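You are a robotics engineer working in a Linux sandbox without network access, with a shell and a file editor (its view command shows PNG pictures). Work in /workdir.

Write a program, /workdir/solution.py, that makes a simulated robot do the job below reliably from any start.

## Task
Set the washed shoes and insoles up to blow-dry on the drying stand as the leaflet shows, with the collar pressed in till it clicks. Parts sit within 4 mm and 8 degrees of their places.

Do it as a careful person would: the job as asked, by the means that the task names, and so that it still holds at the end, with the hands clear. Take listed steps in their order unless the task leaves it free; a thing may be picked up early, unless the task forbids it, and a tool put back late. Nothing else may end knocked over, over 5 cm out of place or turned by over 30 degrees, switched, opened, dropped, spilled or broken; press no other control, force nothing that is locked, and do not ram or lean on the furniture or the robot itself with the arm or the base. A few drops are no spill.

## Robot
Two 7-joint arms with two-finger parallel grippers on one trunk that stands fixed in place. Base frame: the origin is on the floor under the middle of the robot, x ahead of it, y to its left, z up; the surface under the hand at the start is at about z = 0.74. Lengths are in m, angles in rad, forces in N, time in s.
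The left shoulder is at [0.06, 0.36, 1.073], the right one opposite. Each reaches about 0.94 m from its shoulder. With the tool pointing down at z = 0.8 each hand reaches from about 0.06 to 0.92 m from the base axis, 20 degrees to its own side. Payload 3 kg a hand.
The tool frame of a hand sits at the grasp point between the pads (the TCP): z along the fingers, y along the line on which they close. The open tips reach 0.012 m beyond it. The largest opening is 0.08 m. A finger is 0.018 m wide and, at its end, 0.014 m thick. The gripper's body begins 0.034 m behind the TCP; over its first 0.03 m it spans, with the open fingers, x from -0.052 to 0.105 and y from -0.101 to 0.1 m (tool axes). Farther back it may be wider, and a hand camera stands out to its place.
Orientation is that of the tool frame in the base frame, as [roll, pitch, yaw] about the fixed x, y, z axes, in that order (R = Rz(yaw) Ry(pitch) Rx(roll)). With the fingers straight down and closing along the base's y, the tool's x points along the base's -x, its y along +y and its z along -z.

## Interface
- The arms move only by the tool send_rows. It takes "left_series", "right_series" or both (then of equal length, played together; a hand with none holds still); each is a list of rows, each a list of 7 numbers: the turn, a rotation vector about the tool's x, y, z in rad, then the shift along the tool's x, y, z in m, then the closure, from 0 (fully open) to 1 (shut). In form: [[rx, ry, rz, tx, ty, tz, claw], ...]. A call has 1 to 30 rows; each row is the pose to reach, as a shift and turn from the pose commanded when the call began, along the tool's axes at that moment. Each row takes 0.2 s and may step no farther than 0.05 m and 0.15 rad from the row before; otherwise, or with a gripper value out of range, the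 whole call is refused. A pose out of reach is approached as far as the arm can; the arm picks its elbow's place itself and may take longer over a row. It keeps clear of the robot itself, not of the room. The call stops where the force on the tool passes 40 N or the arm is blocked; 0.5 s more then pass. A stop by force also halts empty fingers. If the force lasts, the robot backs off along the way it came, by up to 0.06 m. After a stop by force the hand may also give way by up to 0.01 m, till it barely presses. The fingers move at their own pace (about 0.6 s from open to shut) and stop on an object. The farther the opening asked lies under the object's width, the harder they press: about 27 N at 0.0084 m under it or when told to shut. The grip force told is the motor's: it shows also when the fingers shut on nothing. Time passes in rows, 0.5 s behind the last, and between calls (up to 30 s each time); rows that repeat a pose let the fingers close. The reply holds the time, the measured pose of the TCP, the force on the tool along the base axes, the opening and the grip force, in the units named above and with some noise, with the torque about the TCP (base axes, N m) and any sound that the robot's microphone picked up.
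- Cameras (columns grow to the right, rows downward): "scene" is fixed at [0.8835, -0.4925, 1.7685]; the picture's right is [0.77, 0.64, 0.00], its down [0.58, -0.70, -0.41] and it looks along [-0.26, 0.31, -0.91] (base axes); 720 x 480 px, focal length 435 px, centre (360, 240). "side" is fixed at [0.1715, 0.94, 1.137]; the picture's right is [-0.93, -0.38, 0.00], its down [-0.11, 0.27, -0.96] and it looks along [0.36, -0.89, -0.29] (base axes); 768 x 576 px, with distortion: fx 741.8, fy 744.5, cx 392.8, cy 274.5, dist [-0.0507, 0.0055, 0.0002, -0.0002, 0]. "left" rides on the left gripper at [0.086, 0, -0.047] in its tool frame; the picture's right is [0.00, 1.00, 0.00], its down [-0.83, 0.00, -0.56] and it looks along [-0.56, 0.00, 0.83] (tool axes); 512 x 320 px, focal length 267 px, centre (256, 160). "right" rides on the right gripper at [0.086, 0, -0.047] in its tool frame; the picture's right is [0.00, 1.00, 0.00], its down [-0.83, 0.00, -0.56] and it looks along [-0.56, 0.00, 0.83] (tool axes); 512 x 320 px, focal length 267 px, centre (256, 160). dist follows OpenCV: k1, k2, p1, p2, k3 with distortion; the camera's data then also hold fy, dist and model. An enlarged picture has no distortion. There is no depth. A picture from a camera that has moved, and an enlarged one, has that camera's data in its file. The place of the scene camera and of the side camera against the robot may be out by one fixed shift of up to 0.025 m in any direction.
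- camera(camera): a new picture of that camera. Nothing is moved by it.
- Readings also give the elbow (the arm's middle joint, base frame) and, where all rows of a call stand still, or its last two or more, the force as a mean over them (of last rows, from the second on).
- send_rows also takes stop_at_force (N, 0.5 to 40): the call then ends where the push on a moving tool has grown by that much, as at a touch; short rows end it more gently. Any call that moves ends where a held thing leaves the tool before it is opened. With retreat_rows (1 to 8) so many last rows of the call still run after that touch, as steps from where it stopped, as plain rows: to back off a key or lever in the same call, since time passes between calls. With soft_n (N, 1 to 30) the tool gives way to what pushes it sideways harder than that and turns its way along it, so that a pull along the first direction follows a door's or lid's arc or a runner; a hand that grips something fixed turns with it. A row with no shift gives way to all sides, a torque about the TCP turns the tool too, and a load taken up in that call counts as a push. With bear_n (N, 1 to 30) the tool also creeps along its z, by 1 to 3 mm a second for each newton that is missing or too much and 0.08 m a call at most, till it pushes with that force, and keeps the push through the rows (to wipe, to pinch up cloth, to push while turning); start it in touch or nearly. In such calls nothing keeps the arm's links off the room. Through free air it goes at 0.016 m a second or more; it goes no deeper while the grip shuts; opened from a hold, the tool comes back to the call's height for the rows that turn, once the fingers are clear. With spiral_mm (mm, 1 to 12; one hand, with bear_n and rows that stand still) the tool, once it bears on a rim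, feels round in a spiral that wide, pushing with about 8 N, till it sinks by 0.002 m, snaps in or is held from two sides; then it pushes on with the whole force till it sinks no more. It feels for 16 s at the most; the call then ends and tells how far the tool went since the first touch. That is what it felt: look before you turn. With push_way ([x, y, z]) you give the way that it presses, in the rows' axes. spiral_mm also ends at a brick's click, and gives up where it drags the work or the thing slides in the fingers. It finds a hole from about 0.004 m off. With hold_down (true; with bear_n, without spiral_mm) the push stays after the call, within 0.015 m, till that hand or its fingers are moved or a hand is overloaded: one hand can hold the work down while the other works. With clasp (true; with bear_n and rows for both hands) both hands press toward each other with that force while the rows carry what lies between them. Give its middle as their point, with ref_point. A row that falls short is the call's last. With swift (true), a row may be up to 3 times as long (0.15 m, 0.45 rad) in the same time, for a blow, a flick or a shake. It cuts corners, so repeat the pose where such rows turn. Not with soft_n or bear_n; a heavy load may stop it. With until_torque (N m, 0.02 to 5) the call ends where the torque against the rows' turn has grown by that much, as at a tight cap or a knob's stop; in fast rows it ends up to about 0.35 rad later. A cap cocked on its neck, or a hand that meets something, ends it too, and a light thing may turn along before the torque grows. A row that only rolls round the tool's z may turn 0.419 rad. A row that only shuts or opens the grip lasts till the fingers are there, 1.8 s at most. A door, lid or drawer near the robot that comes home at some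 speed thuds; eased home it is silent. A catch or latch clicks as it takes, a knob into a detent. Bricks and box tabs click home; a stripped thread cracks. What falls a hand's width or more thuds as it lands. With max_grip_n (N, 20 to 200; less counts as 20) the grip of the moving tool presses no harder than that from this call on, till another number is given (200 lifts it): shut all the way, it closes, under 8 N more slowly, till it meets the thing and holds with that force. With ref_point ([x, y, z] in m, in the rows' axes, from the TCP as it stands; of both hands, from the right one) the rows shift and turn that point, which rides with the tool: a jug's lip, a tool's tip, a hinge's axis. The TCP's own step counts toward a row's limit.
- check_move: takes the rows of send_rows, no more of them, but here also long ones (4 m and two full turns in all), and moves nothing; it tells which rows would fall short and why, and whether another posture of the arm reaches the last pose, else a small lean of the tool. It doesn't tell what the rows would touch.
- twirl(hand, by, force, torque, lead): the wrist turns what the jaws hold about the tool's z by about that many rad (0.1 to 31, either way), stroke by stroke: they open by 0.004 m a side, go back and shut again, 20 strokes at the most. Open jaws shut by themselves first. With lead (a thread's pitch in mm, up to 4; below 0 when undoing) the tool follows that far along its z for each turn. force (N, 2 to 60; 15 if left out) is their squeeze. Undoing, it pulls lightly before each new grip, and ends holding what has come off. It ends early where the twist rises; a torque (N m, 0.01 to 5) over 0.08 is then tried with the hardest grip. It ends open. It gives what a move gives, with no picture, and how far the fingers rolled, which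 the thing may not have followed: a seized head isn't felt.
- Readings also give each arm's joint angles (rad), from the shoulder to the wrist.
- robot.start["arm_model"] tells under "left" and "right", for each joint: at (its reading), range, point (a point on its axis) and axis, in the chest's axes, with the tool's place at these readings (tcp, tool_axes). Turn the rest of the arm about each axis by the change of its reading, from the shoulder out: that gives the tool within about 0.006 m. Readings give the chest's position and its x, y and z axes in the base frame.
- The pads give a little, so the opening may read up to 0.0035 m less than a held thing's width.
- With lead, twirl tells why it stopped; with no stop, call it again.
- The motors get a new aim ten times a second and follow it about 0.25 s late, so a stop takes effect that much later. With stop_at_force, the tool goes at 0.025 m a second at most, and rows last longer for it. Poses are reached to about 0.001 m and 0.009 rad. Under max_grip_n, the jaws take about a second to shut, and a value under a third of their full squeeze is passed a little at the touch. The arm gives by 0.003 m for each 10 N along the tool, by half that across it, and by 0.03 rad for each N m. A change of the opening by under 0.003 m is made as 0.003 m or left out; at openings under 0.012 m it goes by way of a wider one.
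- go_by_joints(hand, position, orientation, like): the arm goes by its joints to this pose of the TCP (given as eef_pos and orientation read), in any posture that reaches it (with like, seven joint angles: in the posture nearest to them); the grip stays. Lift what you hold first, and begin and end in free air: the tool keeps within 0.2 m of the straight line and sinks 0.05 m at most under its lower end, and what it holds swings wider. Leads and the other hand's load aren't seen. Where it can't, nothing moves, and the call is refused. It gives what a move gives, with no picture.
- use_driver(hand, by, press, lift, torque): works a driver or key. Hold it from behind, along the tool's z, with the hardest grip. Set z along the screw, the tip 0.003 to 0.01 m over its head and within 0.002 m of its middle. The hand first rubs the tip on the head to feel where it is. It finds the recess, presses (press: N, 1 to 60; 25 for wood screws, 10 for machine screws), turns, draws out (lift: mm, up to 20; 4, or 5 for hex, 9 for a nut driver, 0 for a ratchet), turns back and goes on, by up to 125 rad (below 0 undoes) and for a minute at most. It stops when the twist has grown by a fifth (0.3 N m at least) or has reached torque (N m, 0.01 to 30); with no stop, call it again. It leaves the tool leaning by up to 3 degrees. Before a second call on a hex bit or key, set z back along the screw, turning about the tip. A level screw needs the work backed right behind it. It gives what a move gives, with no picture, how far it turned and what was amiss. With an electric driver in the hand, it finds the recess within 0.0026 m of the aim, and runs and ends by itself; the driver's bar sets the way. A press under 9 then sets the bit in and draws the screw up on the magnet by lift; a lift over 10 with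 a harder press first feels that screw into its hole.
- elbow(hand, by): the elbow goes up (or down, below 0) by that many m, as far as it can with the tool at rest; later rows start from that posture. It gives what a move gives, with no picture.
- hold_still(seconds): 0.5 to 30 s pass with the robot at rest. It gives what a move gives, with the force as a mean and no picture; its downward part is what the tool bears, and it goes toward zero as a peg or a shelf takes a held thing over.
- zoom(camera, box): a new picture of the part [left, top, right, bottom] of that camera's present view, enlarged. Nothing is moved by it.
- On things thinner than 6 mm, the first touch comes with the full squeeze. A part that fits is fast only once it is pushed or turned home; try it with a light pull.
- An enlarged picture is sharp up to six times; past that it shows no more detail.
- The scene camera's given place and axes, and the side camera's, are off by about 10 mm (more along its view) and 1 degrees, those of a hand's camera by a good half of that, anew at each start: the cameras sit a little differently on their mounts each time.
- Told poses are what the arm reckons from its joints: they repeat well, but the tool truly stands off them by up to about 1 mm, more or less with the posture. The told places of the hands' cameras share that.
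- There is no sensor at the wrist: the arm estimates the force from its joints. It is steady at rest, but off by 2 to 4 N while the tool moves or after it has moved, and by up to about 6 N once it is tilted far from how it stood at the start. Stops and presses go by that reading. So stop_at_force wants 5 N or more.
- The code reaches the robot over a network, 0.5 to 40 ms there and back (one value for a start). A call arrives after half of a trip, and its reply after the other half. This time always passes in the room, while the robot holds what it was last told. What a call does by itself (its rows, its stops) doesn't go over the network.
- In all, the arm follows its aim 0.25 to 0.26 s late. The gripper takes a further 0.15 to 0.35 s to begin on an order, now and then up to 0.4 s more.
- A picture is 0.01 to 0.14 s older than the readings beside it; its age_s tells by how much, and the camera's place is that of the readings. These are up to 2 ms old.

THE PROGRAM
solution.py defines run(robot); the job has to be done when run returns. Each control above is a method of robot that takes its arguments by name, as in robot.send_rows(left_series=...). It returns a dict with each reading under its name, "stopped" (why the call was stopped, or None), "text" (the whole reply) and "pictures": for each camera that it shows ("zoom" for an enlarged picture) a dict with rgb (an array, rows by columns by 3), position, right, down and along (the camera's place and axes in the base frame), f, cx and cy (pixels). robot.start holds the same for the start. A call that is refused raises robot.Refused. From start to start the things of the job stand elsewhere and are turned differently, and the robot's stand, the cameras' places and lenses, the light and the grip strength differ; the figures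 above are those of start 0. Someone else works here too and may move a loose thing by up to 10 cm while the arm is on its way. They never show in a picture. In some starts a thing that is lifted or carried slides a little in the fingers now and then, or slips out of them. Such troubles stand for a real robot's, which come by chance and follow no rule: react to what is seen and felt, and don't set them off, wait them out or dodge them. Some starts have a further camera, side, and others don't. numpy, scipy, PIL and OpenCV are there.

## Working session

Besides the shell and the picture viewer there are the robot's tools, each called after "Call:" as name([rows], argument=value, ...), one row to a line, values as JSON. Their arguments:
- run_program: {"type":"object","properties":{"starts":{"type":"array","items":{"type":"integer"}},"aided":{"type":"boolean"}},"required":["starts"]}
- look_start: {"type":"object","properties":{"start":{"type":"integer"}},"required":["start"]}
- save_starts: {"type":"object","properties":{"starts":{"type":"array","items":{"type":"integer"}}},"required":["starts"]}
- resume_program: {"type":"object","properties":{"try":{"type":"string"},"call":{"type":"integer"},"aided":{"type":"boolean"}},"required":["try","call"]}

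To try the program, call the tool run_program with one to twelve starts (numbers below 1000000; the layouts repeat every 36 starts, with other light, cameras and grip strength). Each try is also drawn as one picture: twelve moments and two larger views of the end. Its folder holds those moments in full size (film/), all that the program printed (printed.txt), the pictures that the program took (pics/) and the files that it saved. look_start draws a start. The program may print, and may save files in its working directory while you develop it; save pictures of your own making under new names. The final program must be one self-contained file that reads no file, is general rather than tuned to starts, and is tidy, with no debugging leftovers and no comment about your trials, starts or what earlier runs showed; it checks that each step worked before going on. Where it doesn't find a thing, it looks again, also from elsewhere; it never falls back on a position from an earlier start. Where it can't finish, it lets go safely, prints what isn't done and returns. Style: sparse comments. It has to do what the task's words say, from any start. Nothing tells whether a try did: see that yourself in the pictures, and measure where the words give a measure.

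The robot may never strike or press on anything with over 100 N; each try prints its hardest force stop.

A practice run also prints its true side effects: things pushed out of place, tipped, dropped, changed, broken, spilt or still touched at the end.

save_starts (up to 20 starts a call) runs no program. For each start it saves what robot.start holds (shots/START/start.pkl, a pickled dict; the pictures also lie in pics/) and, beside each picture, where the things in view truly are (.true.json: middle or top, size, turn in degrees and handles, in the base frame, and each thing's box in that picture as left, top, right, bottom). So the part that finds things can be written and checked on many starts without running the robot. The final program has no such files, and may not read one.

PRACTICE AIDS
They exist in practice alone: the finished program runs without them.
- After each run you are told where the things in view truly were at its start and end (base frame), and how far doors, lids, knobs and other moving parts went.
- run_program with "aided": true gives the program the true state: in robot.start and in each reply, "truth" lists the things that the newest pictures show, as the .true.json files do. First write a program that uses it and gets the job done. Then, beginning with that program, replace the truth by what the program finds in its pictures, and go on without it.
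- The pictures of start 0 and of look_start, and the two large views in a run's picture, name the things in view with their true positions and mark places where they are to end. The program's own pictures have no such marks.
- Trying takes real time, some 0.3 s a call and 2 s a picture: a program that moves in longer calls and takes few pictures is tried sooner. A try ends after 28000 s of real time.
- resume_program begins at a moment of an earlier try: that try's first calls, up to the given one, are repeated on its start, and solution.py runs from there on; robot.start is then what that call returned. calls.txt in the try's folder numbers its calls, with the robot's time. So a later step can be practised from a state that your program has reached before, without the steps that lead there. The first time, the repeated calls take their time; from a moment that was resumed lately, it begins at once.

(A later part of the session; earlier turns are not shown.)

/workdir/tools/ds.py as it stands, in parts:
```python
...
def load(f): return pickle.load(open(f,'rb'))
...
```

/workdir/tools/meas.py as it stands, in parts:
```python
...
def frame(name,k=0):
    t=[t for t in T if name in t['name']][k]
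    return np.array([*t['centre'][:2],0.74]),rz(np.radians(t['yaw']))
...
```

View /workdir/tmp/a.png

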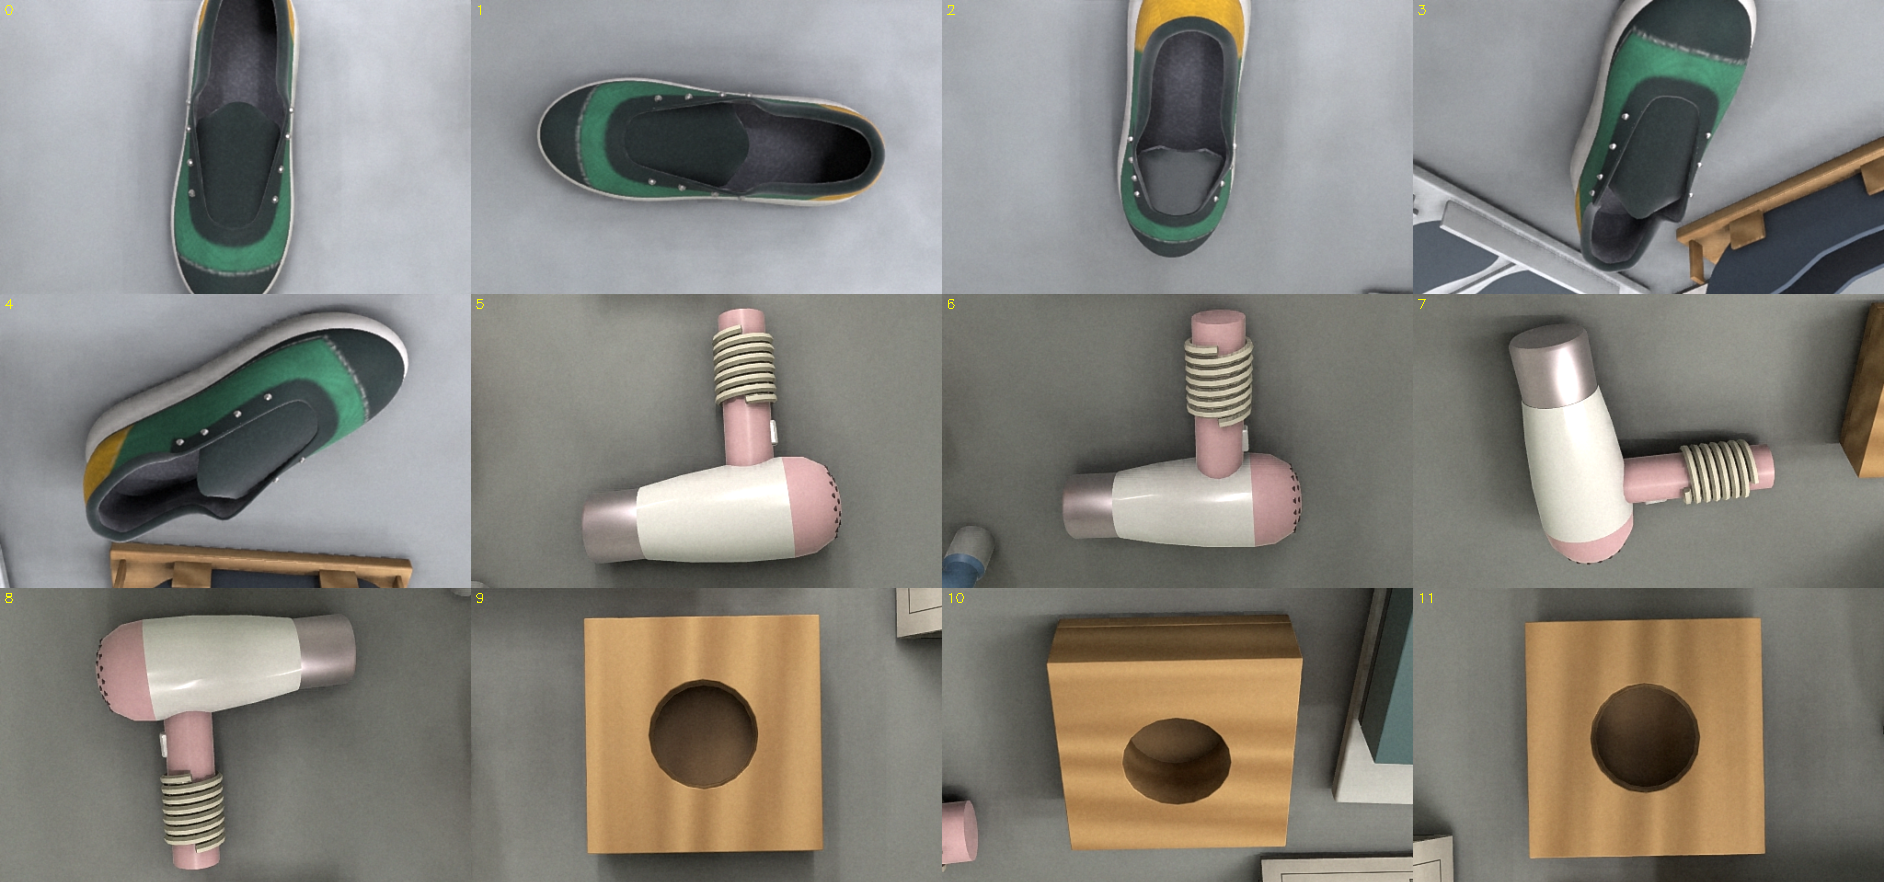

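```bash
cd /workdir && cat > src/a_geometry.py <<'E'
"""Sets the washed shoes and insoles up to blow-dry on the drying stand.

Lengths are in mm and heights count from the table top. Poses are 4 x 4 matrices.
"""
import itertools

import cv2
import numpy as np
from scipy.interpolate import CubicSpline
from scipy.spatial import cKDTree
from scipy.spatial.transform import Rotation

TABLE = np.array([0, 0, 740.0])
UP = np.array([0, 0, 1.0])
DOWN = np.diag([-1.0, 1, -1, 1])


class Mishap(Exception):
    """A step did not go as planned."""


# ---------------------------------------------------------------- poses

def pose(rotation, position):
    T = np.eye(4)
    T[:3, :3], T[:3, 3] = rotation, position
    return T


def shift(x=0, y=0, z=0):
    return pose(np.eye(3), (x, y, z))


def turn(x=0, y=0, z=0):
    return pose(Rotation.from_euler('xyz', (x, y, z), degrees=True).as_matrix(), 0)


def twist(six):
    return pose(Rotation.from_rotvec(six[3:]).as_matrix(), six[:3])


def untwist(T):
    return np.r_[T[:3, 3], Rotation.from_matrix(T[:3, :3]).as_rotvec()]


inv = np.linalg.inv


def apply(T, points):
    return np.asarray(points) @ T[:3, :3].T + T[:3, 3]


def length(v):
    return np.sqrt(dot(v, v))


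def dot(a, b):
    return np.einsum('...i,...i', a, b)


def unit(v):
    return v / (length(v)[..., None] + 1e-12)


def wrap(angle):
    return (angle + np.pi) % (2 * np.pi) - np.pi


def apart(A, B):
    """Distance (mm) and angle (degrees) between two poses."""
    six = untwist(inv(A) @ B)
    return length(six[:3]), np.degrees(length(six[3:]))


def between(A, B, mm, degrees):
    """Poses from A (left out) straight to B, in steps no larger than those given."""
    six = untwist(inv(A) @ B)
    steps = max(1, int(np.ceil(max(np.divide(apart(A, B), (mm, degrees))))))
    return [A @ twist(six * (k + 1) / steps) for k in range(steps)]


# ---------------------------------------------------------------- shapes

class Mesh:
    """Quads lofted through rings of points; each quad has a colour letter."""

    def __init__(self, *lofts, crease=0.5):
        vertices, quads, colours, edges = [], [], [], []
        for rings, letters in lofts:
            rings = np.asarray(rings, float)
            m, n = rings.shape[:2]
            v = sum(map(len, vertices)) + np.arange(m * n).reshape(m, n)
            w = np.roll(v, -1, 1)
            q = sum(map(len, quads)) + np.arange((m - 1) * n).reshape(m - 1, n)
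            beside = np.vstack([q[0], q, q[-1]])
            vertices.append(rings.reshape(-1, 3))
            quads.append(np.stack([v[:-1], w[:-1], w[1:], v[1:]], -1).reshape(-1, 4))
            colours.append(np.broadcast_to(np.array(list(letters))[:, None], q.shape).ravel())
            edges.append(np.stack([v, w, beside[:-1], beside[1:]], -1).reshape(-1, 4))
            edges.append(np.stack([v[:-1], v[1:], np.roll(q, 1, 1), q], -1).reshape(-1, 4))
        self.vertices, quads, edges = np.vstack(vertices), np.vstack(quads), np.vstack(edges)
        self.colours = np.concatenate(colours)
        corners = self.vertices[quads]
        across = np.cross(corners[:, 2] - corners[:, 0], corners[:, 3] - corners[:, 1])
        self.middles, self.normals = corners.mean(1), unit(across)
        self.edges = edges[length(self.vertices[edges[:, 0]] - self.vertices[edges[:, 1]]) > 1e-3]
        a, b = self.edges[:, 2:].T
        self.sharp = (a == b) | (self.colours[a] != self.colours[b])
        self.sharp |= dot(self.normals[a], self.normals[b]) < crease
        triangles = np.vstack([corners[:, :3], corners[:, [0, 2, 3]]])
        areas = length(np.cross(triangles[:, 1] - triangles[:, 0], triangles[:, 2] - triangles[:, 0])) / 2
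        self.triangles = triangles[areas > 1e-4]
        self.area = areas.sum()
        low, high = self.vertices.min(0), self.vertices.max(0)
        self.centre, self.radius = (low + high) / 2, length(high - low) / 2

        random = np.random.default_rng(0)
        pick = random.choice(len(areas), int(self.area / 5), p=areas / self.area)
        self.spots = np.einsum('ni,nij->nj', random.dirichlet([1, 1, 1], len(pick)), triangles[pick])
        self.spot_quads = pick % len(quads)
        ends = self.vertices[self.edges[self.sharp, :2]]
        rims = [np.linspace(a, b, int(length(b - a) / 3) + 2) for a, b in ends]
        points = np.vstack([*rims, self.spots])
        self.cloud = points[np.unique(points // 3.5, axis=0, return_index=True)[1]]

    def hides(self, eye, points):
        """Which of the points lie behind this mesh as seen from the eye."""
        P = self.triangles - eye
        A = np.cross(P[:, [1, 2, 0]], P[:, [2, 0, 1]])
        volume = dot(A[:, 0], P[:, 0])
        facing = volume < -1e-5
        A = (A[facing] / volume[facing, None, None]).astype(np.float32)
        rays = (points - eye).astype(np.float32)
        a, b, c = (A[:, k] @ rays.T for k in range(3))
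        return ((np.minimum(np.minimum(a, b), c) > 0) & (a + b + c > 1 + 1.2 / length(rays))).any(0)


def lathe(profile, letters, x=0, y=0, sides=24):
    a = np.arange(sides) * 2 * np.pi / sides
    ring = np.c_[np.cos(a), np.sin(a), 0 * a] * 2 / (1 + np.cos(np.pi / sides))
    return [r * ring + (x, y, z) for r, z in profile], letters


def prism(outline, heights, letters):
    outline = np.asarray(outline, float)
    middle = 0 * outline + outline.mean(0)
    rings = [(middle, heights[0]), *[(outline, z) for z in heights], (middle, heights[-1])]
    return [np.c_[ring, np.full(len(ring), z)] for ring, z in rings], letters


def block(x, y, half_x, half_y, heights, letters):
    return prism(np.array([[-1, -1], [1, -1], [1, 1], [-1, 1]]) * (half_x, half_y) + (x, y), heights, letters)


def moved(loft, T):
    return apply(T, loft[0]), loft[1]


def mirrored(half, count=32):
    """A smooth closed curve through the points of its half at y >= 0."""
    half = np.array(half, float)
    ring = np.vstack([half, half[-2::-1] * (1, -1, 1)])
    return CubicSpline(np.linspace(0, 1, len(ring)), ring, bc_type='periodic')(np.arange(count) / count)


def slot(y, clips, posts, letter):
    walls = [block(x, y + side * 4.9, 12, 1.6, (10, 30.3), letter) for x in clips for side in (-1, 1)]
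    return walls + [block(x, y, 1.6, 6, (10, 39.7), letter) for x in posts]


def stand_mesh():
    a = np.arange(9) * np.pi / 8
    widths = (0, 19.1, 28, 28.8, 30.7, 36.3, 32.2, 18.6, 0)
    sole = mirrored(np.c_[0 * a, widths, 0 * a], 48)
    sole[:, 0] = 93.75 * np.cos(np.arange(48) * np.pi / 24)
    parts = [block(0, 0, 170, 115, (0, 10.3), 'w'), block(108, 0, 60, 70, (10, 16, 40), 'kktt'),
             lathe([(23, 40.05), (0, 40.05)], 'k', 132.2), block(-164, 0, 1.5, 80.5, (10, 32), 'w')]
    parts += [block(-55.4, y, 84.9, 1.7, (10, 15), 'w') for y in (-88, 0, 88)]
    for side in (-1, 1):
        parts.append(lathe([(10.25, 40.05), (0, 40.05)], 'k', 68, side * 44))
        parts.append(([k * sole + (-62.25, side * 44.3, 10.6) for k in (1, 0)], 'f'))
        parts += slot(side * 102.5, (-15.3, -110.6), (30.9, -151.8), 'w')
    return Mesh(*parts)


def shoe_mesh():
    rings = [mirrored(np.transpose(ring)) for ring in (
        ((89.9, 83.2, 64.2, 34.9, 5.1, -35.1, -63.2, -82.1, -89),
         (0, 18.3, 28.5, 28.9, 29.3, 31.3, 27.4, 14.1, 0), (1.1, 0, 0, 0, 0, 0, 1, 5, 7.5)),
        ((93.3, 85.6, 65.2, 35, 4.8, -35.4, -64.4, -84.4, -92.6),
         (0, 20.3, 29.6, 30, 29.8, 34, 28.8, 14.6, 0), (6.2, 6, 5.6, 7.1, 7.6, 8.7, 9.8, 14.7, 17.9)),
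        ((87.8, 81.1, 64, 35.4, 2.3, -34, -64.6, -84.2, -90.1),
         (0, 16.3, 24.3, 25, 25.9, 31.5, 27.5, 15.2, 0), (21.3, 21.6, 22.1, 20.7, 18.5, 16.4, 16.8, 20.4, 23)),
        ((88.4, 82.2, 64.2, 38.6, 11.5, -30, -58.6, -79.7, -83.3),
         (0, 16.8, 23.9, 25.1, 25.8, 28.8, 27.1, 13.2, 0), (37.3, 34.3, 34.9, 33.8, 35.8, 29.5, 24.9, 28.7, 25.2)),
        ((82.1, 76.1, 62.9, 39.4, 16.3, -4.7, -32, -45.8, -49.8),
         (0, 12.6, 19.9, 22.1, 23.2, 21.2, 17.7, 9.9, 0), (60.4, 61.8, 53, 48.5, 58.9, 50.5, 37, 34.8, 33.7)),
        ((79.7, 73.9, 62.4, 34, 16.8, -3.4, -29.8, -38, -41.9),
         (0, 11.5, 18.9, 18.6, 22.4, 19.6, 14.7, 8.4, 0), (65, 64.5, 56.8, 55.1, 65.7, 57.7, 44.1, 40.1, 40.4)))]
    mesh = Mesh(([np.zeros((32, 3)), *rings, np.tile((10, 0, 48), (32, 1))], 'wwwgggg'), crease=-2)
    ring, x = np.arange(len(mesh.colours)) // 32, mesh.middles[:, 0]
    mesh.colours[(ring >= 3) & (x > 62)] = 'y'
    mesh.colours[(ring >= 3) & (x < -68) | (ring >= 5)] = 'k'
    return mesh


def insole_mesh():
    outline = [(-79.2, 8.8), (-68.7, 1.2), (-55, 0), (30, 0), (44.9, 2.3), (59.3, 10), (70.9, 21), (78.6, 32.7),
               (83, 42), (78.3, 53.2), (68.2, 59.6), (56, 61.6), (39.9, 59.8), (22, 54.9), (-1.8, 43.4),
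               (-28, 40.7), (-52, 40.7), (-68.2, 37.4), (-80.5, 27.3), (-82.6, 17)]
    return Mesh(moved(prism(outline, (-2, 2), 'n'), turn(x=90)))


def joiner_mesh():
    return Mesh(lathe([(0, 0), (9, 0), (10, 1), (10, 24), (14.5, 24), (14.5, 38), (10, 38), (10, 61), (9.2, 62),
                       (7.7, 62), (0, 62)], 'wwwwwwwwwk'))


def spout_mesh():
    arc = np.linspace(0, np.pi / 2, 6)
    way = [(37.5, 26, 0, 11), *[(28.1 + 9.4 * np.cos(a), 36.6 + 9.4 * np.sin(a), a, 11) for a in arc],
           *[(-31.2 - 9.4 * np.sin(a), 36.6 + 9.4 * np.cos(a), a + np.pi / 2, 11) for a in arc],
           (-40.6, 19, np.pi, 11), (-40.6, 0, np.pi, 8.4), (-40.6, 0, np.pi, 0)]
    tube = [apply(shift(x, 0, z) @ turn(y=-np.degrees(a)), lathe([(r, 0)], '', sides=20)[0][0]) for x, z, a, r in way]
    return Mesh(lathe([(0, 0), (14, 0), (14, 26), (0, 26)], 'w', 37.5), (tube, 'b'))


def cartridge_mesh():
    holes = [lathe([(2.35, 6.05), (0, 6.05)], 'k', 16.6 * np.cos(a), 16.6 * np.sin(a), 8)
             for a in np.arange(12) * np.pi / 6]
    return Mesh(lathe([(0, 0), (22.1, 0), (22.1, 6), (0, 6)], 'l'), block(0, 0, 9.8, 2.9, (6, 22), 'l'), *holes)


def collar_mesh():
    return Mesh(lathe([(16, 0), (22.4, 0), (22.4, 8), (28, 8), (28, 40), (20.3, 40), (20.3, 12), (16, 12), (16, 0)],
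                      'o'))


def dryer_mesh():
    barrel = lathe([(0, 0), (20, 0), (20, 30), (20.6, 30.5), (25.6, 62), (27.8, 90), (28.2, 111.8), (26, 126),
                    (19.4, 135.5), (10, 138.1), (0, 139.3)], 'mmmwwwpppp')
    handle = lathe([(13.45, 20), (13.45, 63.5), (17.25, 63.5), (17.25, 101), (13.45, 101), (13.45, 112.7),
                    (0, 112.7)], 'pcccpp', sides=16)
    return Mesh(barrel, moved(handle, shift(z=92.35) @ turn(y=86.25)), block(43, 0, 7, 4, (108, 112), 'w'))


def rack_mesh():
    return Mesh(block(0, 0, 100, 32, (0, 9.7), 'd'),
                *[part for y in (-20, 20) for part in slot(y, (-50.2, 45.2), (-91.4, 91.4), 'd')])


def holder_mesh():
    return Mesh(block(0, 0, 45, 45, (0, 36), 'd'), lathe([(20.6, 36.05), (0, 36.05)], 'h'))


def leaflet_mesh():
    return Mesh(moved(block(0, 150, 210, 150, (-1, 0), 'c'), shift(0, -95.5, 2) @ turn(x=61.3)))
E
cat > src/b_arm.py <<'E'


# ---------------------------------------------------------------- arms

SHOULDER = {'left': np.array([60, 360, 333.0]), 'right': np.array([60, -360, 333.0])}
CAMERA = pose(np.transpose([[0, 1, 0], [-0.8271, 0, -0.5621], [-0.5621, 0, 0.8271]]), (86, 0, -47))
WIDE = 80


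def posture(side, T):
    """Joint angles with the elbow up for tool poses T, with the wrist, the elbow and the wrist's distance."""
    x, z = T[..., :3, 0], T[..., :3, 2]
    wrist = hub = T[..., :3, 3] - 207 * z
    for _ in range(6):
        line = wrist - SHOULDER[side]
        way, span = unit(line), np.clip(length(line), 200, 719.3)
        left = unit(np.cross(UP, way))
        above = np.cross(way, left)
        dip = np.arccos((span ** 2 + 392.8 ** 2 - 326.6 ** 2) / (2 * span * 392.8)) + 0.2116
        forearm = way * np.cos(dip)[..., None] - above * np.sin(dip)[..., None]
        bend = np.cross(forearm, z)
        bent_back = (dot(bend, left) < 0) & (dot(forearm, z) > 0.88)
        hinge = bend * np.where(bent_back, -1, 1)[..., None] + 0.15 * left
        hinge = unit(hinge - z * dot(hinge, z)[..., None])
        out = np.cross(z, hinge)
        wrist = hub - 88 * out
    rise = np.arccos((span ** 2 + 326.6 ** 2 - 392.8 ** 2) / (2 * span * 326.6))
    elbow = SHOULDER[side] + 326.6 * (way * np.cos(rise)[..., None] + above * np.sin(rise)[..., None])
    sign = 1 if side == 'right' else -1
    joints = np.stack([sign * np.arctan2(way[..., 1], way[..., 0]), np.arccos(way[..., 2]) - rise - 0.2554, 0 * dip,
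                       dip + rise + 0.2554, sign * np.arctan2(dot(hinge, np.cross(forearm, left)), dot(hinge, left)),
                       np.arctan2(dot(forearm, out), dot(forearm, z)),
                       wrap(sign * np.arctan2(dot(x, hinge), -dot(x, out)) + 0.785) - 0.785], -1)
    return joints, wrist, elbow, length(wrist - SHOULDER[side])


def strain(side, T):
    """How awkward the tool poses are for the arm: 0 is easy, inf is out of reach."""
    joints, _, _, span = posture(side, T)
    roll, bend, spin = abs(joints[..., 4]), joints[..., 5], abs(joints[..., 6] + 0.785)
    cost = (np.maximum(span - 690, 0) / 14) ** 2 + (np.maximum(spin - 2.2, 0) / 0.3) ** 2 + 0.1 * spin + 0.5 * roll ** 2
    fine = (span < 715) & (span > 270) & (spin < 2.7) & (roll < 2.1) & (bend > -0.35) & (bend < 2.8)
    return np.where(fine, cost, np.inf)


def swing_and_yaw(T):
    axis = np.cross(-UP, T[:3, 2])
    swing = unit(axis) * np.arctan2(length(axis), -T[2, 2])
    flat = twist(np.r_[0, 0, 0, -swing]) @ T @ DOWN
    return swing, np.arctan2(flat[1, 0], flat[0, 0])


def sweep(side, A, B):
    """Poses from A to B that turn the hand the way round that its last joint allows."""
    (swing_a, yaw_a), (swing_b, yaw_b) = swing_and_yaw(A), swing_and_yaw(B)
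    short = wrap(yaw_b - yaw_a)
    for by in (short, short - np.copysign(2 * np.pi, short)):
        steps = int(max(length(B[:3, 3] - A[:3, 3]) / 35, (abs(by) + length(swing_b - swing_a)) / 0.125)) + 1
        poses = np.array([twist(np.r_[A[:3, 3] + t * (B[:3, 3] - A[:3, 3]), swing_a + t * (swing_b - swing_a)])
                          @ turn(z=np.degrees(yaw_a + t * by)) @ DOWN for t in np.linspace(0, 1, steps + 1)])
        if abs(np.diff(posture(side, poses)[0][:, 6])).max() < 1:
            break
    return list(poses[1:])


def hand_boxes(opening):
    """The hand as boxes (low and high corner) in the tool frame; the fingers come first."""
    g = opening / 2
    finger = [((-9, g, -7), (9, g + 13.5, 12)), ((-10, g + 2, -17), (10, g + 19, -7)),
              ((-10.5, g + 3, -34), (10.5, g + 26, -17))]
    other = [((a[0], -b[1], a[2]), (b[0], -a[1], b[2])) for a, b in finger]
    return np.array([*finger, *other, ((-20, -101, -55), (20, 101, -34)), ((-32, -103, -100), (32, 103, -55)),
                     ((-53, -19, -82), (-20, 19, -43)), ((20, -24, -100), (112, 24, -35)),
                     ((-55, -55, -290), (55, 55, -100))], float)


def hand_corners(opening):
    boxes = hand_boxes(opening)
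    return np.vstack([boxes[:, pick, (0, 1, 2)] for pick in itertools.product((0, 1), repeat=3)])


def hand_gap(points, opening, skip_fingers=False):
    """The least distance, up to 30 mm, from the hand to points given in the tool frame."""
    points = points[(points[:, 2] < 42) & (points[:, 2] > -320) & (abs(points[:, 1]) < 133)
                    & (abs(points[:, 0] - 28) < 114)]
    gap = 30.0
    for low, high in hand_boxes(opening)[6 * skip_fingers:]:
        outside = np.maximum(low - points, points - high)
        outside = outside[outside.max(1) < gap]
        if len(outside):
            gap = min(gap, (length(np.maximum(outside, 0)) + np.minimum(outside.max(1), 0)).min())
    return gap


class Arm:
    def __init__(self, robot, side):
        self.robot, self.side = robot, side
        self.mount = np.eye(4)
        self.held = self.grip = None
        self.read(robot.start)
        self.opening = self.gap

    def read(self, reply):
        side = self.side
        self.T = pose(Rotation.from_euler('xyz', reply[side + '_orientation']).as_matrix(),
                      1000 * np.array(reply[side + '_eef_pos']) - TABLE)
        self.gap = 1000 * reply[side + '_finger_gap']
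        self.force = np.array(reply[side + '_contact_force'])
        self.joints = np.array(reply[side + '_joint angles'])
        if self.held:
            self.held.T = self.T @ inv(self.grip)
        return reply

    def play(self, poses, **options):
        """Runs through the poses; returns the last reply."""
        for start in range(0, len(poses), 30):
            steps = [untwist(inv(self.T) @ T) for T in poses[start:start + 30]]
            if start:
                steps[0] *= min(1, 45 / length(steps[0][:3] + 1e-9), 0.14 / length(steps[0][3:] + 1e-9))
            rows = [[*map(float, six[3:]), *map(float, six[:3] / 1000), 1 - self.opening / WIDE] for six in steps]
            reply = self.read(self.robot.send_rows(**{self.side + '_series': rows}, **options))
            if reply['stopped']:
                break
        return reply

    def follow(self, poses, **options):
        """Runs through the poses and raises Mishap if that is cut short."""
        stopped = self.play(poses, **options)['stopped']
        if stopped or apart(self.T, poses[-1])[0] > 15:
            raise Mishap(f'the {self.side} arm did not get there: {stopped or "out of reach"}')

    def line(self, T, step=20, **options):
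        self.follow(between(self.T, T, step, 6), **options)

    def settle(self, T):
        for _ in range(3):
            distance, angle = apart(self.T, T)
            if distance < 0.3 and angle < 0.2:
                break
            self.follow(between(self.T, T, 10, 3) + [T])

    def feel(self, T, force):
        """Moves slowly towards T and tells whether it met something on the way."""
        return bool(self.play(between(self.T, T, 4, 3), stop_at_force=force)['stopped'])

    def open(self, opening):
        self.opening = float(np.clip(opening, 0, WIDE))
        self.play([self.T] * 3)

    def holding(self):
        return self.gap > 1.2

    def unwind(self):
        """Brings the elbow back up if it has drifted."""
        joints, _, elbow, _ = posture(self.side, self.T)
        if abs(self.joints[2]) > 0.9 and np.isfinite(strain(self.side, self.T)):
            try:
                self.read(self.robot.go_by_joints(
                    hand=self.side, position=((self.T[:3, 3] + TABLE) / 1000).tolist(), like=joints.tolist(),
                    orientation=Rotation.from_matrix(self.T[:3, :3]).as_euler('xyz').tolist()))
            except self.robot.Refused:
                pass

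    def picture(self, thing=None):
        """A picture of the hand's camera, enlarged to the thing if one is given."""
        if thing is not None:
            points = apply(inv(self.T @ CAMERA @ self.mount) @ thing.T, thing.mesh.vertices)
            depth = np.maximum(points[:, 2:], 20)
            pixels = np.clip(points[:, :2] / depth * 266.7, (-256, -160), (256, 160))
            low, high = pixels.min(0), pixels.max(0)
            half = max(((high - low) / 2 + 15 * 266.7 / depth.mean()) / (1.6, 1)) * np.array([1.6, 1])
            if half[1] < 130:
                half = np.maximum(half, (64, 40))
                middle = np.clip((low + high) / 2 + (256, 160), half, (512, 320) - half)
                reply = self.robot.zoom(camera=self.side, box=np.r_[middle - half, middle + half].tolist())
                return View(self, self.read(reply)['pictures']['zoom'])
        return View(self, self.read(self.robot.camera(camera=self.side))['pictures'][self.side])
E
cat src/a_geometry.py src/b_arm.py > tmp/t.py; cat >> tmp/t.py <<'E'
import pickle,time
for s in range(12):
  st=pickle.load(open(f'shots/{s}/start.pkl','rb'))
  class R: start=st
  for side in ('left','right'):
    a=Arm(R,side); j,w,e,sp=posture(side,a.T)
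    if s<3: print(side,a.joints,j.round(2),(np.array(st[side+'_elbow'])*1000-TABLE).round(),e.round())
t=time.time()
for f in (stand_mesh,shoe_mesh,insole_mesh,joiner_mesh,spout_mesh,cartridge_mesh,collar_mesh,dryer_mesh,rack_mesh,holder_mesh,leaflet_mesh):
  m=f(); print(f.__name__,len(m.triangles),len(m.cloud),len(m.spots),m.centre.round(1), 'vol',round(dot(np.cross(m.triangles[:,0],m.triangles[:,1]),m.triangles[:,2]).sum()/6000))
print(time.time()-t)
T,D=pickle.load(open('tmp/data1.pkl','rb'))
for p in D[::12]:
  C=pose(np.stack([p['right'],p['down'],p['along']],1),p['position']*1000-TABLE)@inv(CAMERA)
  print(p['tag'],np.round(p['q'],2),posture(p['arm'],C)[0].round(2))
E
python3 tmp/t.py
```

```text
left [ 0.29  -0.154  0.096  2.327  0.017  0.969  0.374] [ 0.39 -0.15  0.    2.33  0.    0.97  0.39] [ 89. 343. 658.] [ 91. 347. 658.]
right [ 0.175  0.101  0.077  2.066 -0.009  0.974  0.255] [0.25 0.1  0.   2.07 0.   0.97 0.25] [ 171. -334.  639.] [ 170. -332.  639.]
left [ 0.358  0.14   0.096  1.871 -0.014  1.131  0.459] [ 0.45  0.14  0.    1.87 -0.    1.13  0.45] [174. 309. 635.] [173. 306. 635.]
right [-0.003 -0.34   0.065  2.416  0.024  1.066  0.044] [ 0.07 -0.34  0.    2.42 -0.    1.06  0.06] [  32. -354.  658.] [  33. -362.  658.]
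left [ 0.318  0.023  0.079  2.114 -0.003  1.004  0.4  ] [ 0.4   0.02  0.    2.11 -0.    1.    0.4 ] [143. 326. 647.] [143. 325. 647.]
right [ 0.101 -0.387  0.113  2.449  0.049  1.079  0.183] [ 0.22 -0.39  0.    2.45  0.    1.08  0.22] [  16. -355.  657.] [  19. -369.  657.]
stand_mesh 464 18987 54437 [ 0.  0. 20.] vol 1453
shoe_mesh 384 2980 7444 [ 0.4  0.  32.8] vol 402
insole_mesh 80 1190 3146 [ 0.2  0.  30.8] vol 28
joiner_mesh 432 433 1108 [ 0.  0. 31.] vol 24
spout_mesh 676 1061 2615 [-0.1  0.  28.5] vol 69
cartridge_mesh 208 344 1027 [ 0.  0. 11.] vol 11
collar_mesh 384 1135 2971 [ 0.  0. 20.] vol 45
dryer_mesh 624 2720 6817 [42.5  0.  69.6] vol 329
rack_mesh 208 3329 8940 [ 0.   0.  19.8] vol 141
holder_mesh 40 2064 6097 [ 0.  0. 18.] vol 308
leaflet_mesh 16 14048 50688 [  0.  -23.  133.3] vol 126
0.16994309425354004
stand_-90_55_full [ 0.24  0.53  0.26  1.59 -0.14  1.04 -1.03] [ 0.46  0.51  0.    1.59  0.02  1.03 -1.11]
stand_-90_25_x3 [-0.22  0.55  0.51  1.91  0.44  0.67 -1.7 ] [ 0.23  0.49  0.    1.89  0.72  0.79 -1.82]
stand_0_55_x1 [ 0.56  0.41  0.12  1.75 -0.07  0.96  0.7 ] [ 0.66  0.41  0.    1.76 -0.01  0.96  0.67]
stand_45_40 [ 0.86  0.67 -0.02  1.42 -0.3   1.09  1.77] [ 0.85  0.67  0.    1.42 -0.3   1.08  1.76]
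stand_90_90_x4 [0.26 0.48 0.2  1.7  0.64 0.8  1.59] [0.43 0.47 0.   1.71 0.7  0.84 1.6 ]
shoe0_90_90 [-0.03 -0.31 -0.09  2.67  0.7   0.99  1.  ] [-0.13 -0.31  0.    2.68  0.7   1.    1.03]
shoe1_-90_25 [ 0.13  0.47 -0.46  1.93  0.81  1.14 -2.36] [-0.29  0.42  0.    1.95  0.59  1.03 -2.21]
shoe1_170_55 [ 0.21  0.47 -0.07  1.67  0.03  1.02 -3.19] [ 0.15  0.47  0.    1.67 -0.    1.02 -3.17]
rack_0_55 [ 0.66  0.44 -0.62  1.81  0.3   0.97 -0.09] [0.1  0.36 0.   1.82 0.   0.94 0.1 ]
rack_70_50 [ 1.02  0.93 -1.1   1.45  0.75  1.23  1.09] [ 0.26  0.58  0.    1.5  -0.11  1.06  1.53]
stand_0_20_x0 [ 1.93  0.56 -1.12  2.59  0.08 -0.1   0.9 ] [ 1.    0.41  0.    2.34 -1.32  0.5   2.18]
stand_170_55_x0 [ 0.56  0.89 -0.29  0.98  0.24  1.31 -2.66] [ 0.4   0.87  0.    0.98  0.01  1.3  -2.57]
joine0_0_55 [ 1.03 -0.08 -0.89  2.41 -0.09  0.77  0.2 ] [ 0.14 -0.05  0.    2.41 -0.    0.77  0.14]
joine1_0_90 [ 2.2  -0.29 -2.05  2.09 -0.14  1.52  0.26] [0.09 0.14 0.   2.09 0.05 1.51 0.08]
cartr0_90_25 [ 1.56 -0.68 -1.94  2.31 -0.19  0.8  -1.82] [-0.37  0.25  0.    2.28  0.6   0.93 -2.36]
colla0_-45_40 [ 1.94  0.65 -1.69  2.66  0.83  0.57  0.35] [ 0.09 -0.14  0.    2.7  -0.39  0.45  1.2 ]
spout0_-90_55 [ 2.14 -0.14 -2.3   2.23 -0.16  0.82  1.52] [-0.16  0.1   0.    2.23 -0.01  0.82  1.42]
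spout1_0_55 [ 1.8  -0.36 -1.06  2.55 -0.45  0.81  1.08] [ 0.75 -0.18  0.    2.57 -0.01  0.74  0.76]
hair0_-90_55 [ 0.81  1.04 -1.24  1.46  0.98  1.34  1.09] [-0.01  0.58  0.    1.52 -0.01  1.04  1.57]
dryer0_-90_55 [ 1.08  1.03 -1.25  1.5   0.98  1.33  1.31] [ 0.23  0.56  0.    1.56 -0.02  1.02  1.81]
dryer0_90_55 [ 0.69  0.72 -0.91  1.63  0.64  1.11 -1.96] [-0.03  0.5   0.    1.66  0.02  0.98 -1.61]
```

```bash
cd /workdir && cat > src/c_vision.py <<'E'


# ---------------------------------------------------------------- seeing

FINGER = Mesh(([[(x * wide, y, z) for x, y in ((-1, near), (1, near), (1, far), (-1, far))]
                for z, wide, near, far in ((-34, 11, 1, 28), (-22, 11, 1, 26), (-7, 10, -0.6, 16), (13, 10, -0.6, 15),
                                           (13, 0, 7, 7))], 'k'))
ON_TABLE = np.array([30, 30, 1e-3, 1e-5, 1e-5, 0.5])
LOOSE = np.array([10, 10, 10, 0.2, 0.2, 0.2])


class View:
    def __init__(self, arm, picture):
        self.arm, self.rgb = arm, picture['rgb']
        axes = np.stack([picture['right'], picture['down'], picture['along']], 1)
        self.told = pose(Rotation.from_matrix(axes).as_matrix(), 1000 * np.array(picture['position']) - TABLE)
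        self.f, self.centre = picture['f'], np.array([picture['cx'], picture['cy']])
        self.size = np.array(self.rgb.shape[1::-1])
        self.smooth = cv2.GaussianBlur(np.sqrt(self.rgb.astype(np.float32) + 6), (0, 0), 0.8)
        self.fingers = [(FINGER, arm.T @ turn(z=z) @ shift(y=arm.gap / 2)) for z in (0, 180)]

    @property
    def T(self):
        return self.told @ self.arm.mount

    def project(self, points):
        """Pixels of the points, and whether each is in the picture."""
        local = apply(inv(self.T), points)
        pixels = local[..., :2] / np.maximum(local[..., 2:], 1) * self.f + self.centre
        return pixels, (local[..., 2] > 20) & (pixels > 2).all(-1) & (pixels < self.size - 2).all(-1)

    def sees(self, points, things):
        """Which points are in the picture and hidden neither by the things nor by the fingers."""
        seen = self.project(points)[1]
        eye = self.T[:3, 3]
        for mesh, T in self.fingers + [(thing.mesh, thing.T) for thing in things]:
            near = seen & (length(np.cross(unit(points - eye), apply(T, mesh.centre) - eye)) < mesh.radius)
            if near.any():
                back = inv(T)
                seen[near] = ~mesh.hides(apply(back, eye), apply(back, points[near]))
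        return seen

    def outline(self, thing, others):
        """Visible points on the thing's edges, and the directions across these edges in the picture."""
        mesh = thing.mesh
        facing = dot(apply(inv(thing.T), self.T[:3, 3]) - mesh.middles, mesh.normals) > 0
        a, b = facing[mesh.edges[:, 2:].T]
        ends = apply(thing.T, mesh.vertices)[mesh.edges[(a != b) | (a & mesh.sharp), :2]]
        ends = ends[(apply(inv(self.T), ends)[..., 2] > 10).all(1)]
        if not len(ends):
            return np.zeros((0, 3)), np.zeros((0, 2))
        along = np.diff(self.project(ends)[0], axis=1)[:, 0]
        sizes = length(along) + 1e-6
        total = np.cumsum(sizes)
        marks = np.arange(0, total[-1], max(3, total[-1] / 1200))
        k = np.searchsorted(total, marks)
        points = ends[k, 1] + (ends[k, 0] - ends[k, 1]) * ((total[k] - marks) / sizes[k])[:, None]
        seen = self.sees(points, [thing, *others])
        return points[seen], unit(along[k[seen], ::-1] * (1, -1))

    def edge_offsets(self, pixels, across, reach):
        """How far the nearest edge lies across each pixel, and how distinct it is (0 to 1)."""
        steps = np.arange(-np.ceil(reach) - 2, np.ceil(reach) + 2.1, 0.5)
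        grid = (pixels[:, None] + across[:, None] * steps[:, None] - 0.5).astype(np.float32)
        profile = cv2.remap(self.smooth, grid[..., 0], grid[..., 1], cv2.INTER_LINEAR, borderMode=cv2.BORDER_REPLICATE)
        slope = length(profile[:, 2:] - profile[:, :-2])
        before, here, after, steps = slope[:, :-2], slope[:, 1:-1], slope[:, 2:], steps[2:-2]
        merit = np.sqrt(here) * (here >= after) * (here > before) * np.exp(-0.5 * (steps / (0.6 * reach)) ** 2)
        best = np.arange(len(pixels)), merit.argmax(1)
        before, here, after = before[best], here[best], after[best]
        offsets = steps[best[1]] + 0.5 * np.clip(0.5 * (before - after) / (before - 2 * here + after - 1e-6), -1, 1)
        return offsets, np.minimum(here / 0.8, 1) * (merit[best] > 0) * (here > 0.2)


def fit(thing, views, others, reaches, spread, frame=None, calibrate=False):
    """Moves the thing's model onto the edges in the views and returns the share of its outline that is found.

    spread tells how far it may shift and turn along the axes of frame; reaches are the search widths in mm.
    With calibrate, the mounts of the cameras are corrected as well.
    """
    frame = shift(*thing.T[:3, 3]) if frame is None else frame
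    arms = list({view.arm.side: view.arm for view in views}.values()) if calibrate else []
    stiffness = np.r_[spread, [3, 3, 3, 0.015, 0.015, 0.015] * len(arms)] ** -2.0
    total, found = np.zeros(len(stiffness)), 0
    for reach in reaches:
        normal, pull, hits, count = np.diag(stiffness), -stiffness * total, 0, 0
        for view in views:
            points, across = view.outline(thing, others)
            if len(points) < 8:
                continue
            local = apply(inv(view.T), points)
            scale = view.f / np.median(local[:, 2])
            width = max(reach * scale, 2)
            offsets, weights = view.edge_offsets(view.project(points)[0], across, width)
            hits += ((abs(offsets) < max(1.2, 0.8 * scale)) * np.minimum(2 * weights, 1)).sum()
            count += len(points)
            gain = np.c_[across, -dot(across, local[:, :2]) / local[:, 2]] * view.f / local[:, 2:]
            framed = gain @ view.T[:3, :3].T @ frame[:3, :3]
            rows = np.hstack([framed, np.cross(apply(inv(frame), points), framed),
                              *[-np.c_[gain, np.cross(local, gain)] * (arm is view.arm) for arm in arms]])
            weights = weights / (1 + (offsets / (0.4 * width)) ** 2) / (0.25 + (0.3 * scale) ** 2)
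            weights *= min(0.3, 60 / len(points))
            normal += rows.T * weights @ rows
            pull += rows.T * weights @ offsets
        step = np.linalg.solve(normal, pull)
        total += step
        thing.T = frame @ twist(step[:6]) @ inv(frame) @ thing.T
        for arm, six in zip(arms, step[6:].reshape(-1, 6)):
            arm.mount = arm.mount @ twist(six)
        found = hits / max(count, 20)
    return found
E
cat > src/d_things.py <<'E'


# ---------------------------------------------------------------- the things and how to hold them

class Grasp:
    def __init__(self, T, width, play, cost):
        self.T, self.width, self.cost = T, width, cost
        self.opening = min(width + 2 * play, WIDE)


def grasps(point, width, play, pitches=(0,), rolls=(0,), yaws=(0,), frame=np.eye(4), cost=0, per=15):
    """Grasps from above in the frame, closing along its y, with the camera on either side."""
    return [Grasp(shift(*point) @ frame @ turn(z=yaw) @ turn(x=roll) @ turn(y=pitch) @ DOWN @ turn(z=flip), width, play,
                  cost + (pitch / per) ** 2 + (roll / per) ** 2)
            for yaw, roll, pitch, flip in itertools.product(yaws, rolls, pitches, (0, 180))]


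class Kind:
    def __init__(self, name, mesh, candidates=(), spins=1, rests=(np.eye(4),)):
        self.name, self.mesh, self.rests = name, mesh, rests
        self.twins = np.array([turn(z=360 * k / spins) for k in range(spins)])
        self.grasps = [g for g in candidates
                       if all(hand_gap(apply(inv(g.T @ shift(z=-back)), mesh.cloud), g.opening) > 1.2
                              for back in (0, 8, 20))]


class Thing:
    def __init__(self, kind, T):
        self.kind, self.mesh, self.T = kind, kind.mesh, T

    @property
    def middle(self):
        return apply(self.T, self.mesh.centre)


def span(limit, step):
    return np.arange(-limit, limit + 1, step)


STAND = Kind('stand', stand_mesh())
LEAFLET = Kind('leaflet', leaflet_mesh())
RACK = Kind('insole rack', rack_mesh())
HOLDER = Kind('dryer holder', holder_mesh())
SHOE = Kind('shoe', shoe_mesh(), grasps((14, 0, 40), 51.5, 10, span(30, 15), span(10, 10)))
INSOLE = Kind('insole', insole_mesh(), [g for x, z in ((10, 39), (-15, 34), (-35, 33))
                                        for g in grasps((x, 0, z), 4, 8, span(30, 15), cost=(x / 20) ** 2)])
JOINER = Kind('joiner', joiner_mesh(), grasps((0, 0, 53), 20, 9, span(45, 15), per=10), spins=24)
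SPOUT = Kind('spout', spout_mesh(), grasps((17, 0, 47), 22, 9, span(30, 15), span(30, 10), per=10))
CARTRIDGE = Kind('cartridge', cartridge_mesh(), grasps((0, 0, 22), 5.8, 8, span(20, 10), per=10), spins=2)
COLLAR = Kind('collar', collar_mesh(), grasps((0, 0, 30), 56, 9, span(45, 15), per=10), spins=24)
DRYER = Kind('dryer', dryer_mesh(),
             grasps((0, 0, 112), 56.4, 10, span(45, 15), span(30, 15), yaws=(-20, 0, 20))
             + [g for side in (-1, 1) for rise in (0, 15, 30)
                for g in grasps((0, side * rise / 3, 62), 51, 9, (-side * (90 - rise),), frame=turn(z=90), per=60)],
             rests=(shift(z=19.5) @ turn(84.9, 6.1), shift(z=19.5) @ turn(-84.9, 6.1)))
E
cat src/a_geometry.py src/b_arm.py src/c_vision.py src/d_things.py > tmp/t.py; cat >> tmp/t.py <<'E'
for k in (SHOE,INSOLE,JOINER,SPOUT,CARTRIDGE,COLLAR,DRYER): print(k.name,len(k.grasps))
for g in DRYER.grasps[-14:]: print(g.T[:3,3],g.T[:3,2].round(2),g.T[:3,1].round(2),g.cost)
for r in DRYER.rests: print(apply(r,DRYER.mesh.vertices)[:,2].min())
E
time python3 tmp/t.py
```

```text
shoe 18
insole 20
joiner 14
spout 63
cartridge 10
collar 14
dryer 103
[  0.   0. 112.] [ 0.6   0.41 -0.68] [ 0.33 -0.91 -0.26] 10.0
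[  0.   0. 112.] [ 0.39  0.38 -0.84] [-0.33  0.91  0.26] 5.0
[  0.   0. 112.] [ 0.39  0.38 -0.84] [ 0.33 -0.91 -0.26] 5.0
[  0.   0. 112.] [ 0.16  0.32 -0.93] [-0.33  0.91  0.26] 2.0
[  0.   0. 112.] [ 0.16  0.32 -0.93] [ 0.33 -0.91 -0.26] 2.0
[  0.   0. 112.] [-0.09  0.24 -0.97] [-0.33  0.91  0.26] 1.0
[  0.   0. 112.] [-0.09  0.24 -0.97] [ 0.33 -0.91 -0.26] 1.0
[  0.   0. 112.] [-0.33  0.15 -0.93] [-0.33  0.91  0.26] 2.0
[  0.   0. 112.] [-0.33  0.15 -0.93] [ 0.33 -0.91 -0.26] 2.0
[  0.   0. 112.] [-0.55  0.04 -0.84] [-0.33  0.91  0.26] 5.0
[ 0.  0. 62.] [-0. -1. -0.] [-1.  0.  0.] 2.25
[ 0.  0. 62.] [-0. -1. -0.] [ 1. -0. -0.] 2.25
[ 0.  0. 62.] [ 0.  1. -0.] [-1.  0.  0.] 2.25
[ 0.  0. 62.] [ 0.  1. -0.] [ 1. -0.  0.] 2.25
-0.4829567886375479
-0.4829567886375479
real	0m1.399s
user	0m1.506s
sys	0m0.060s
```

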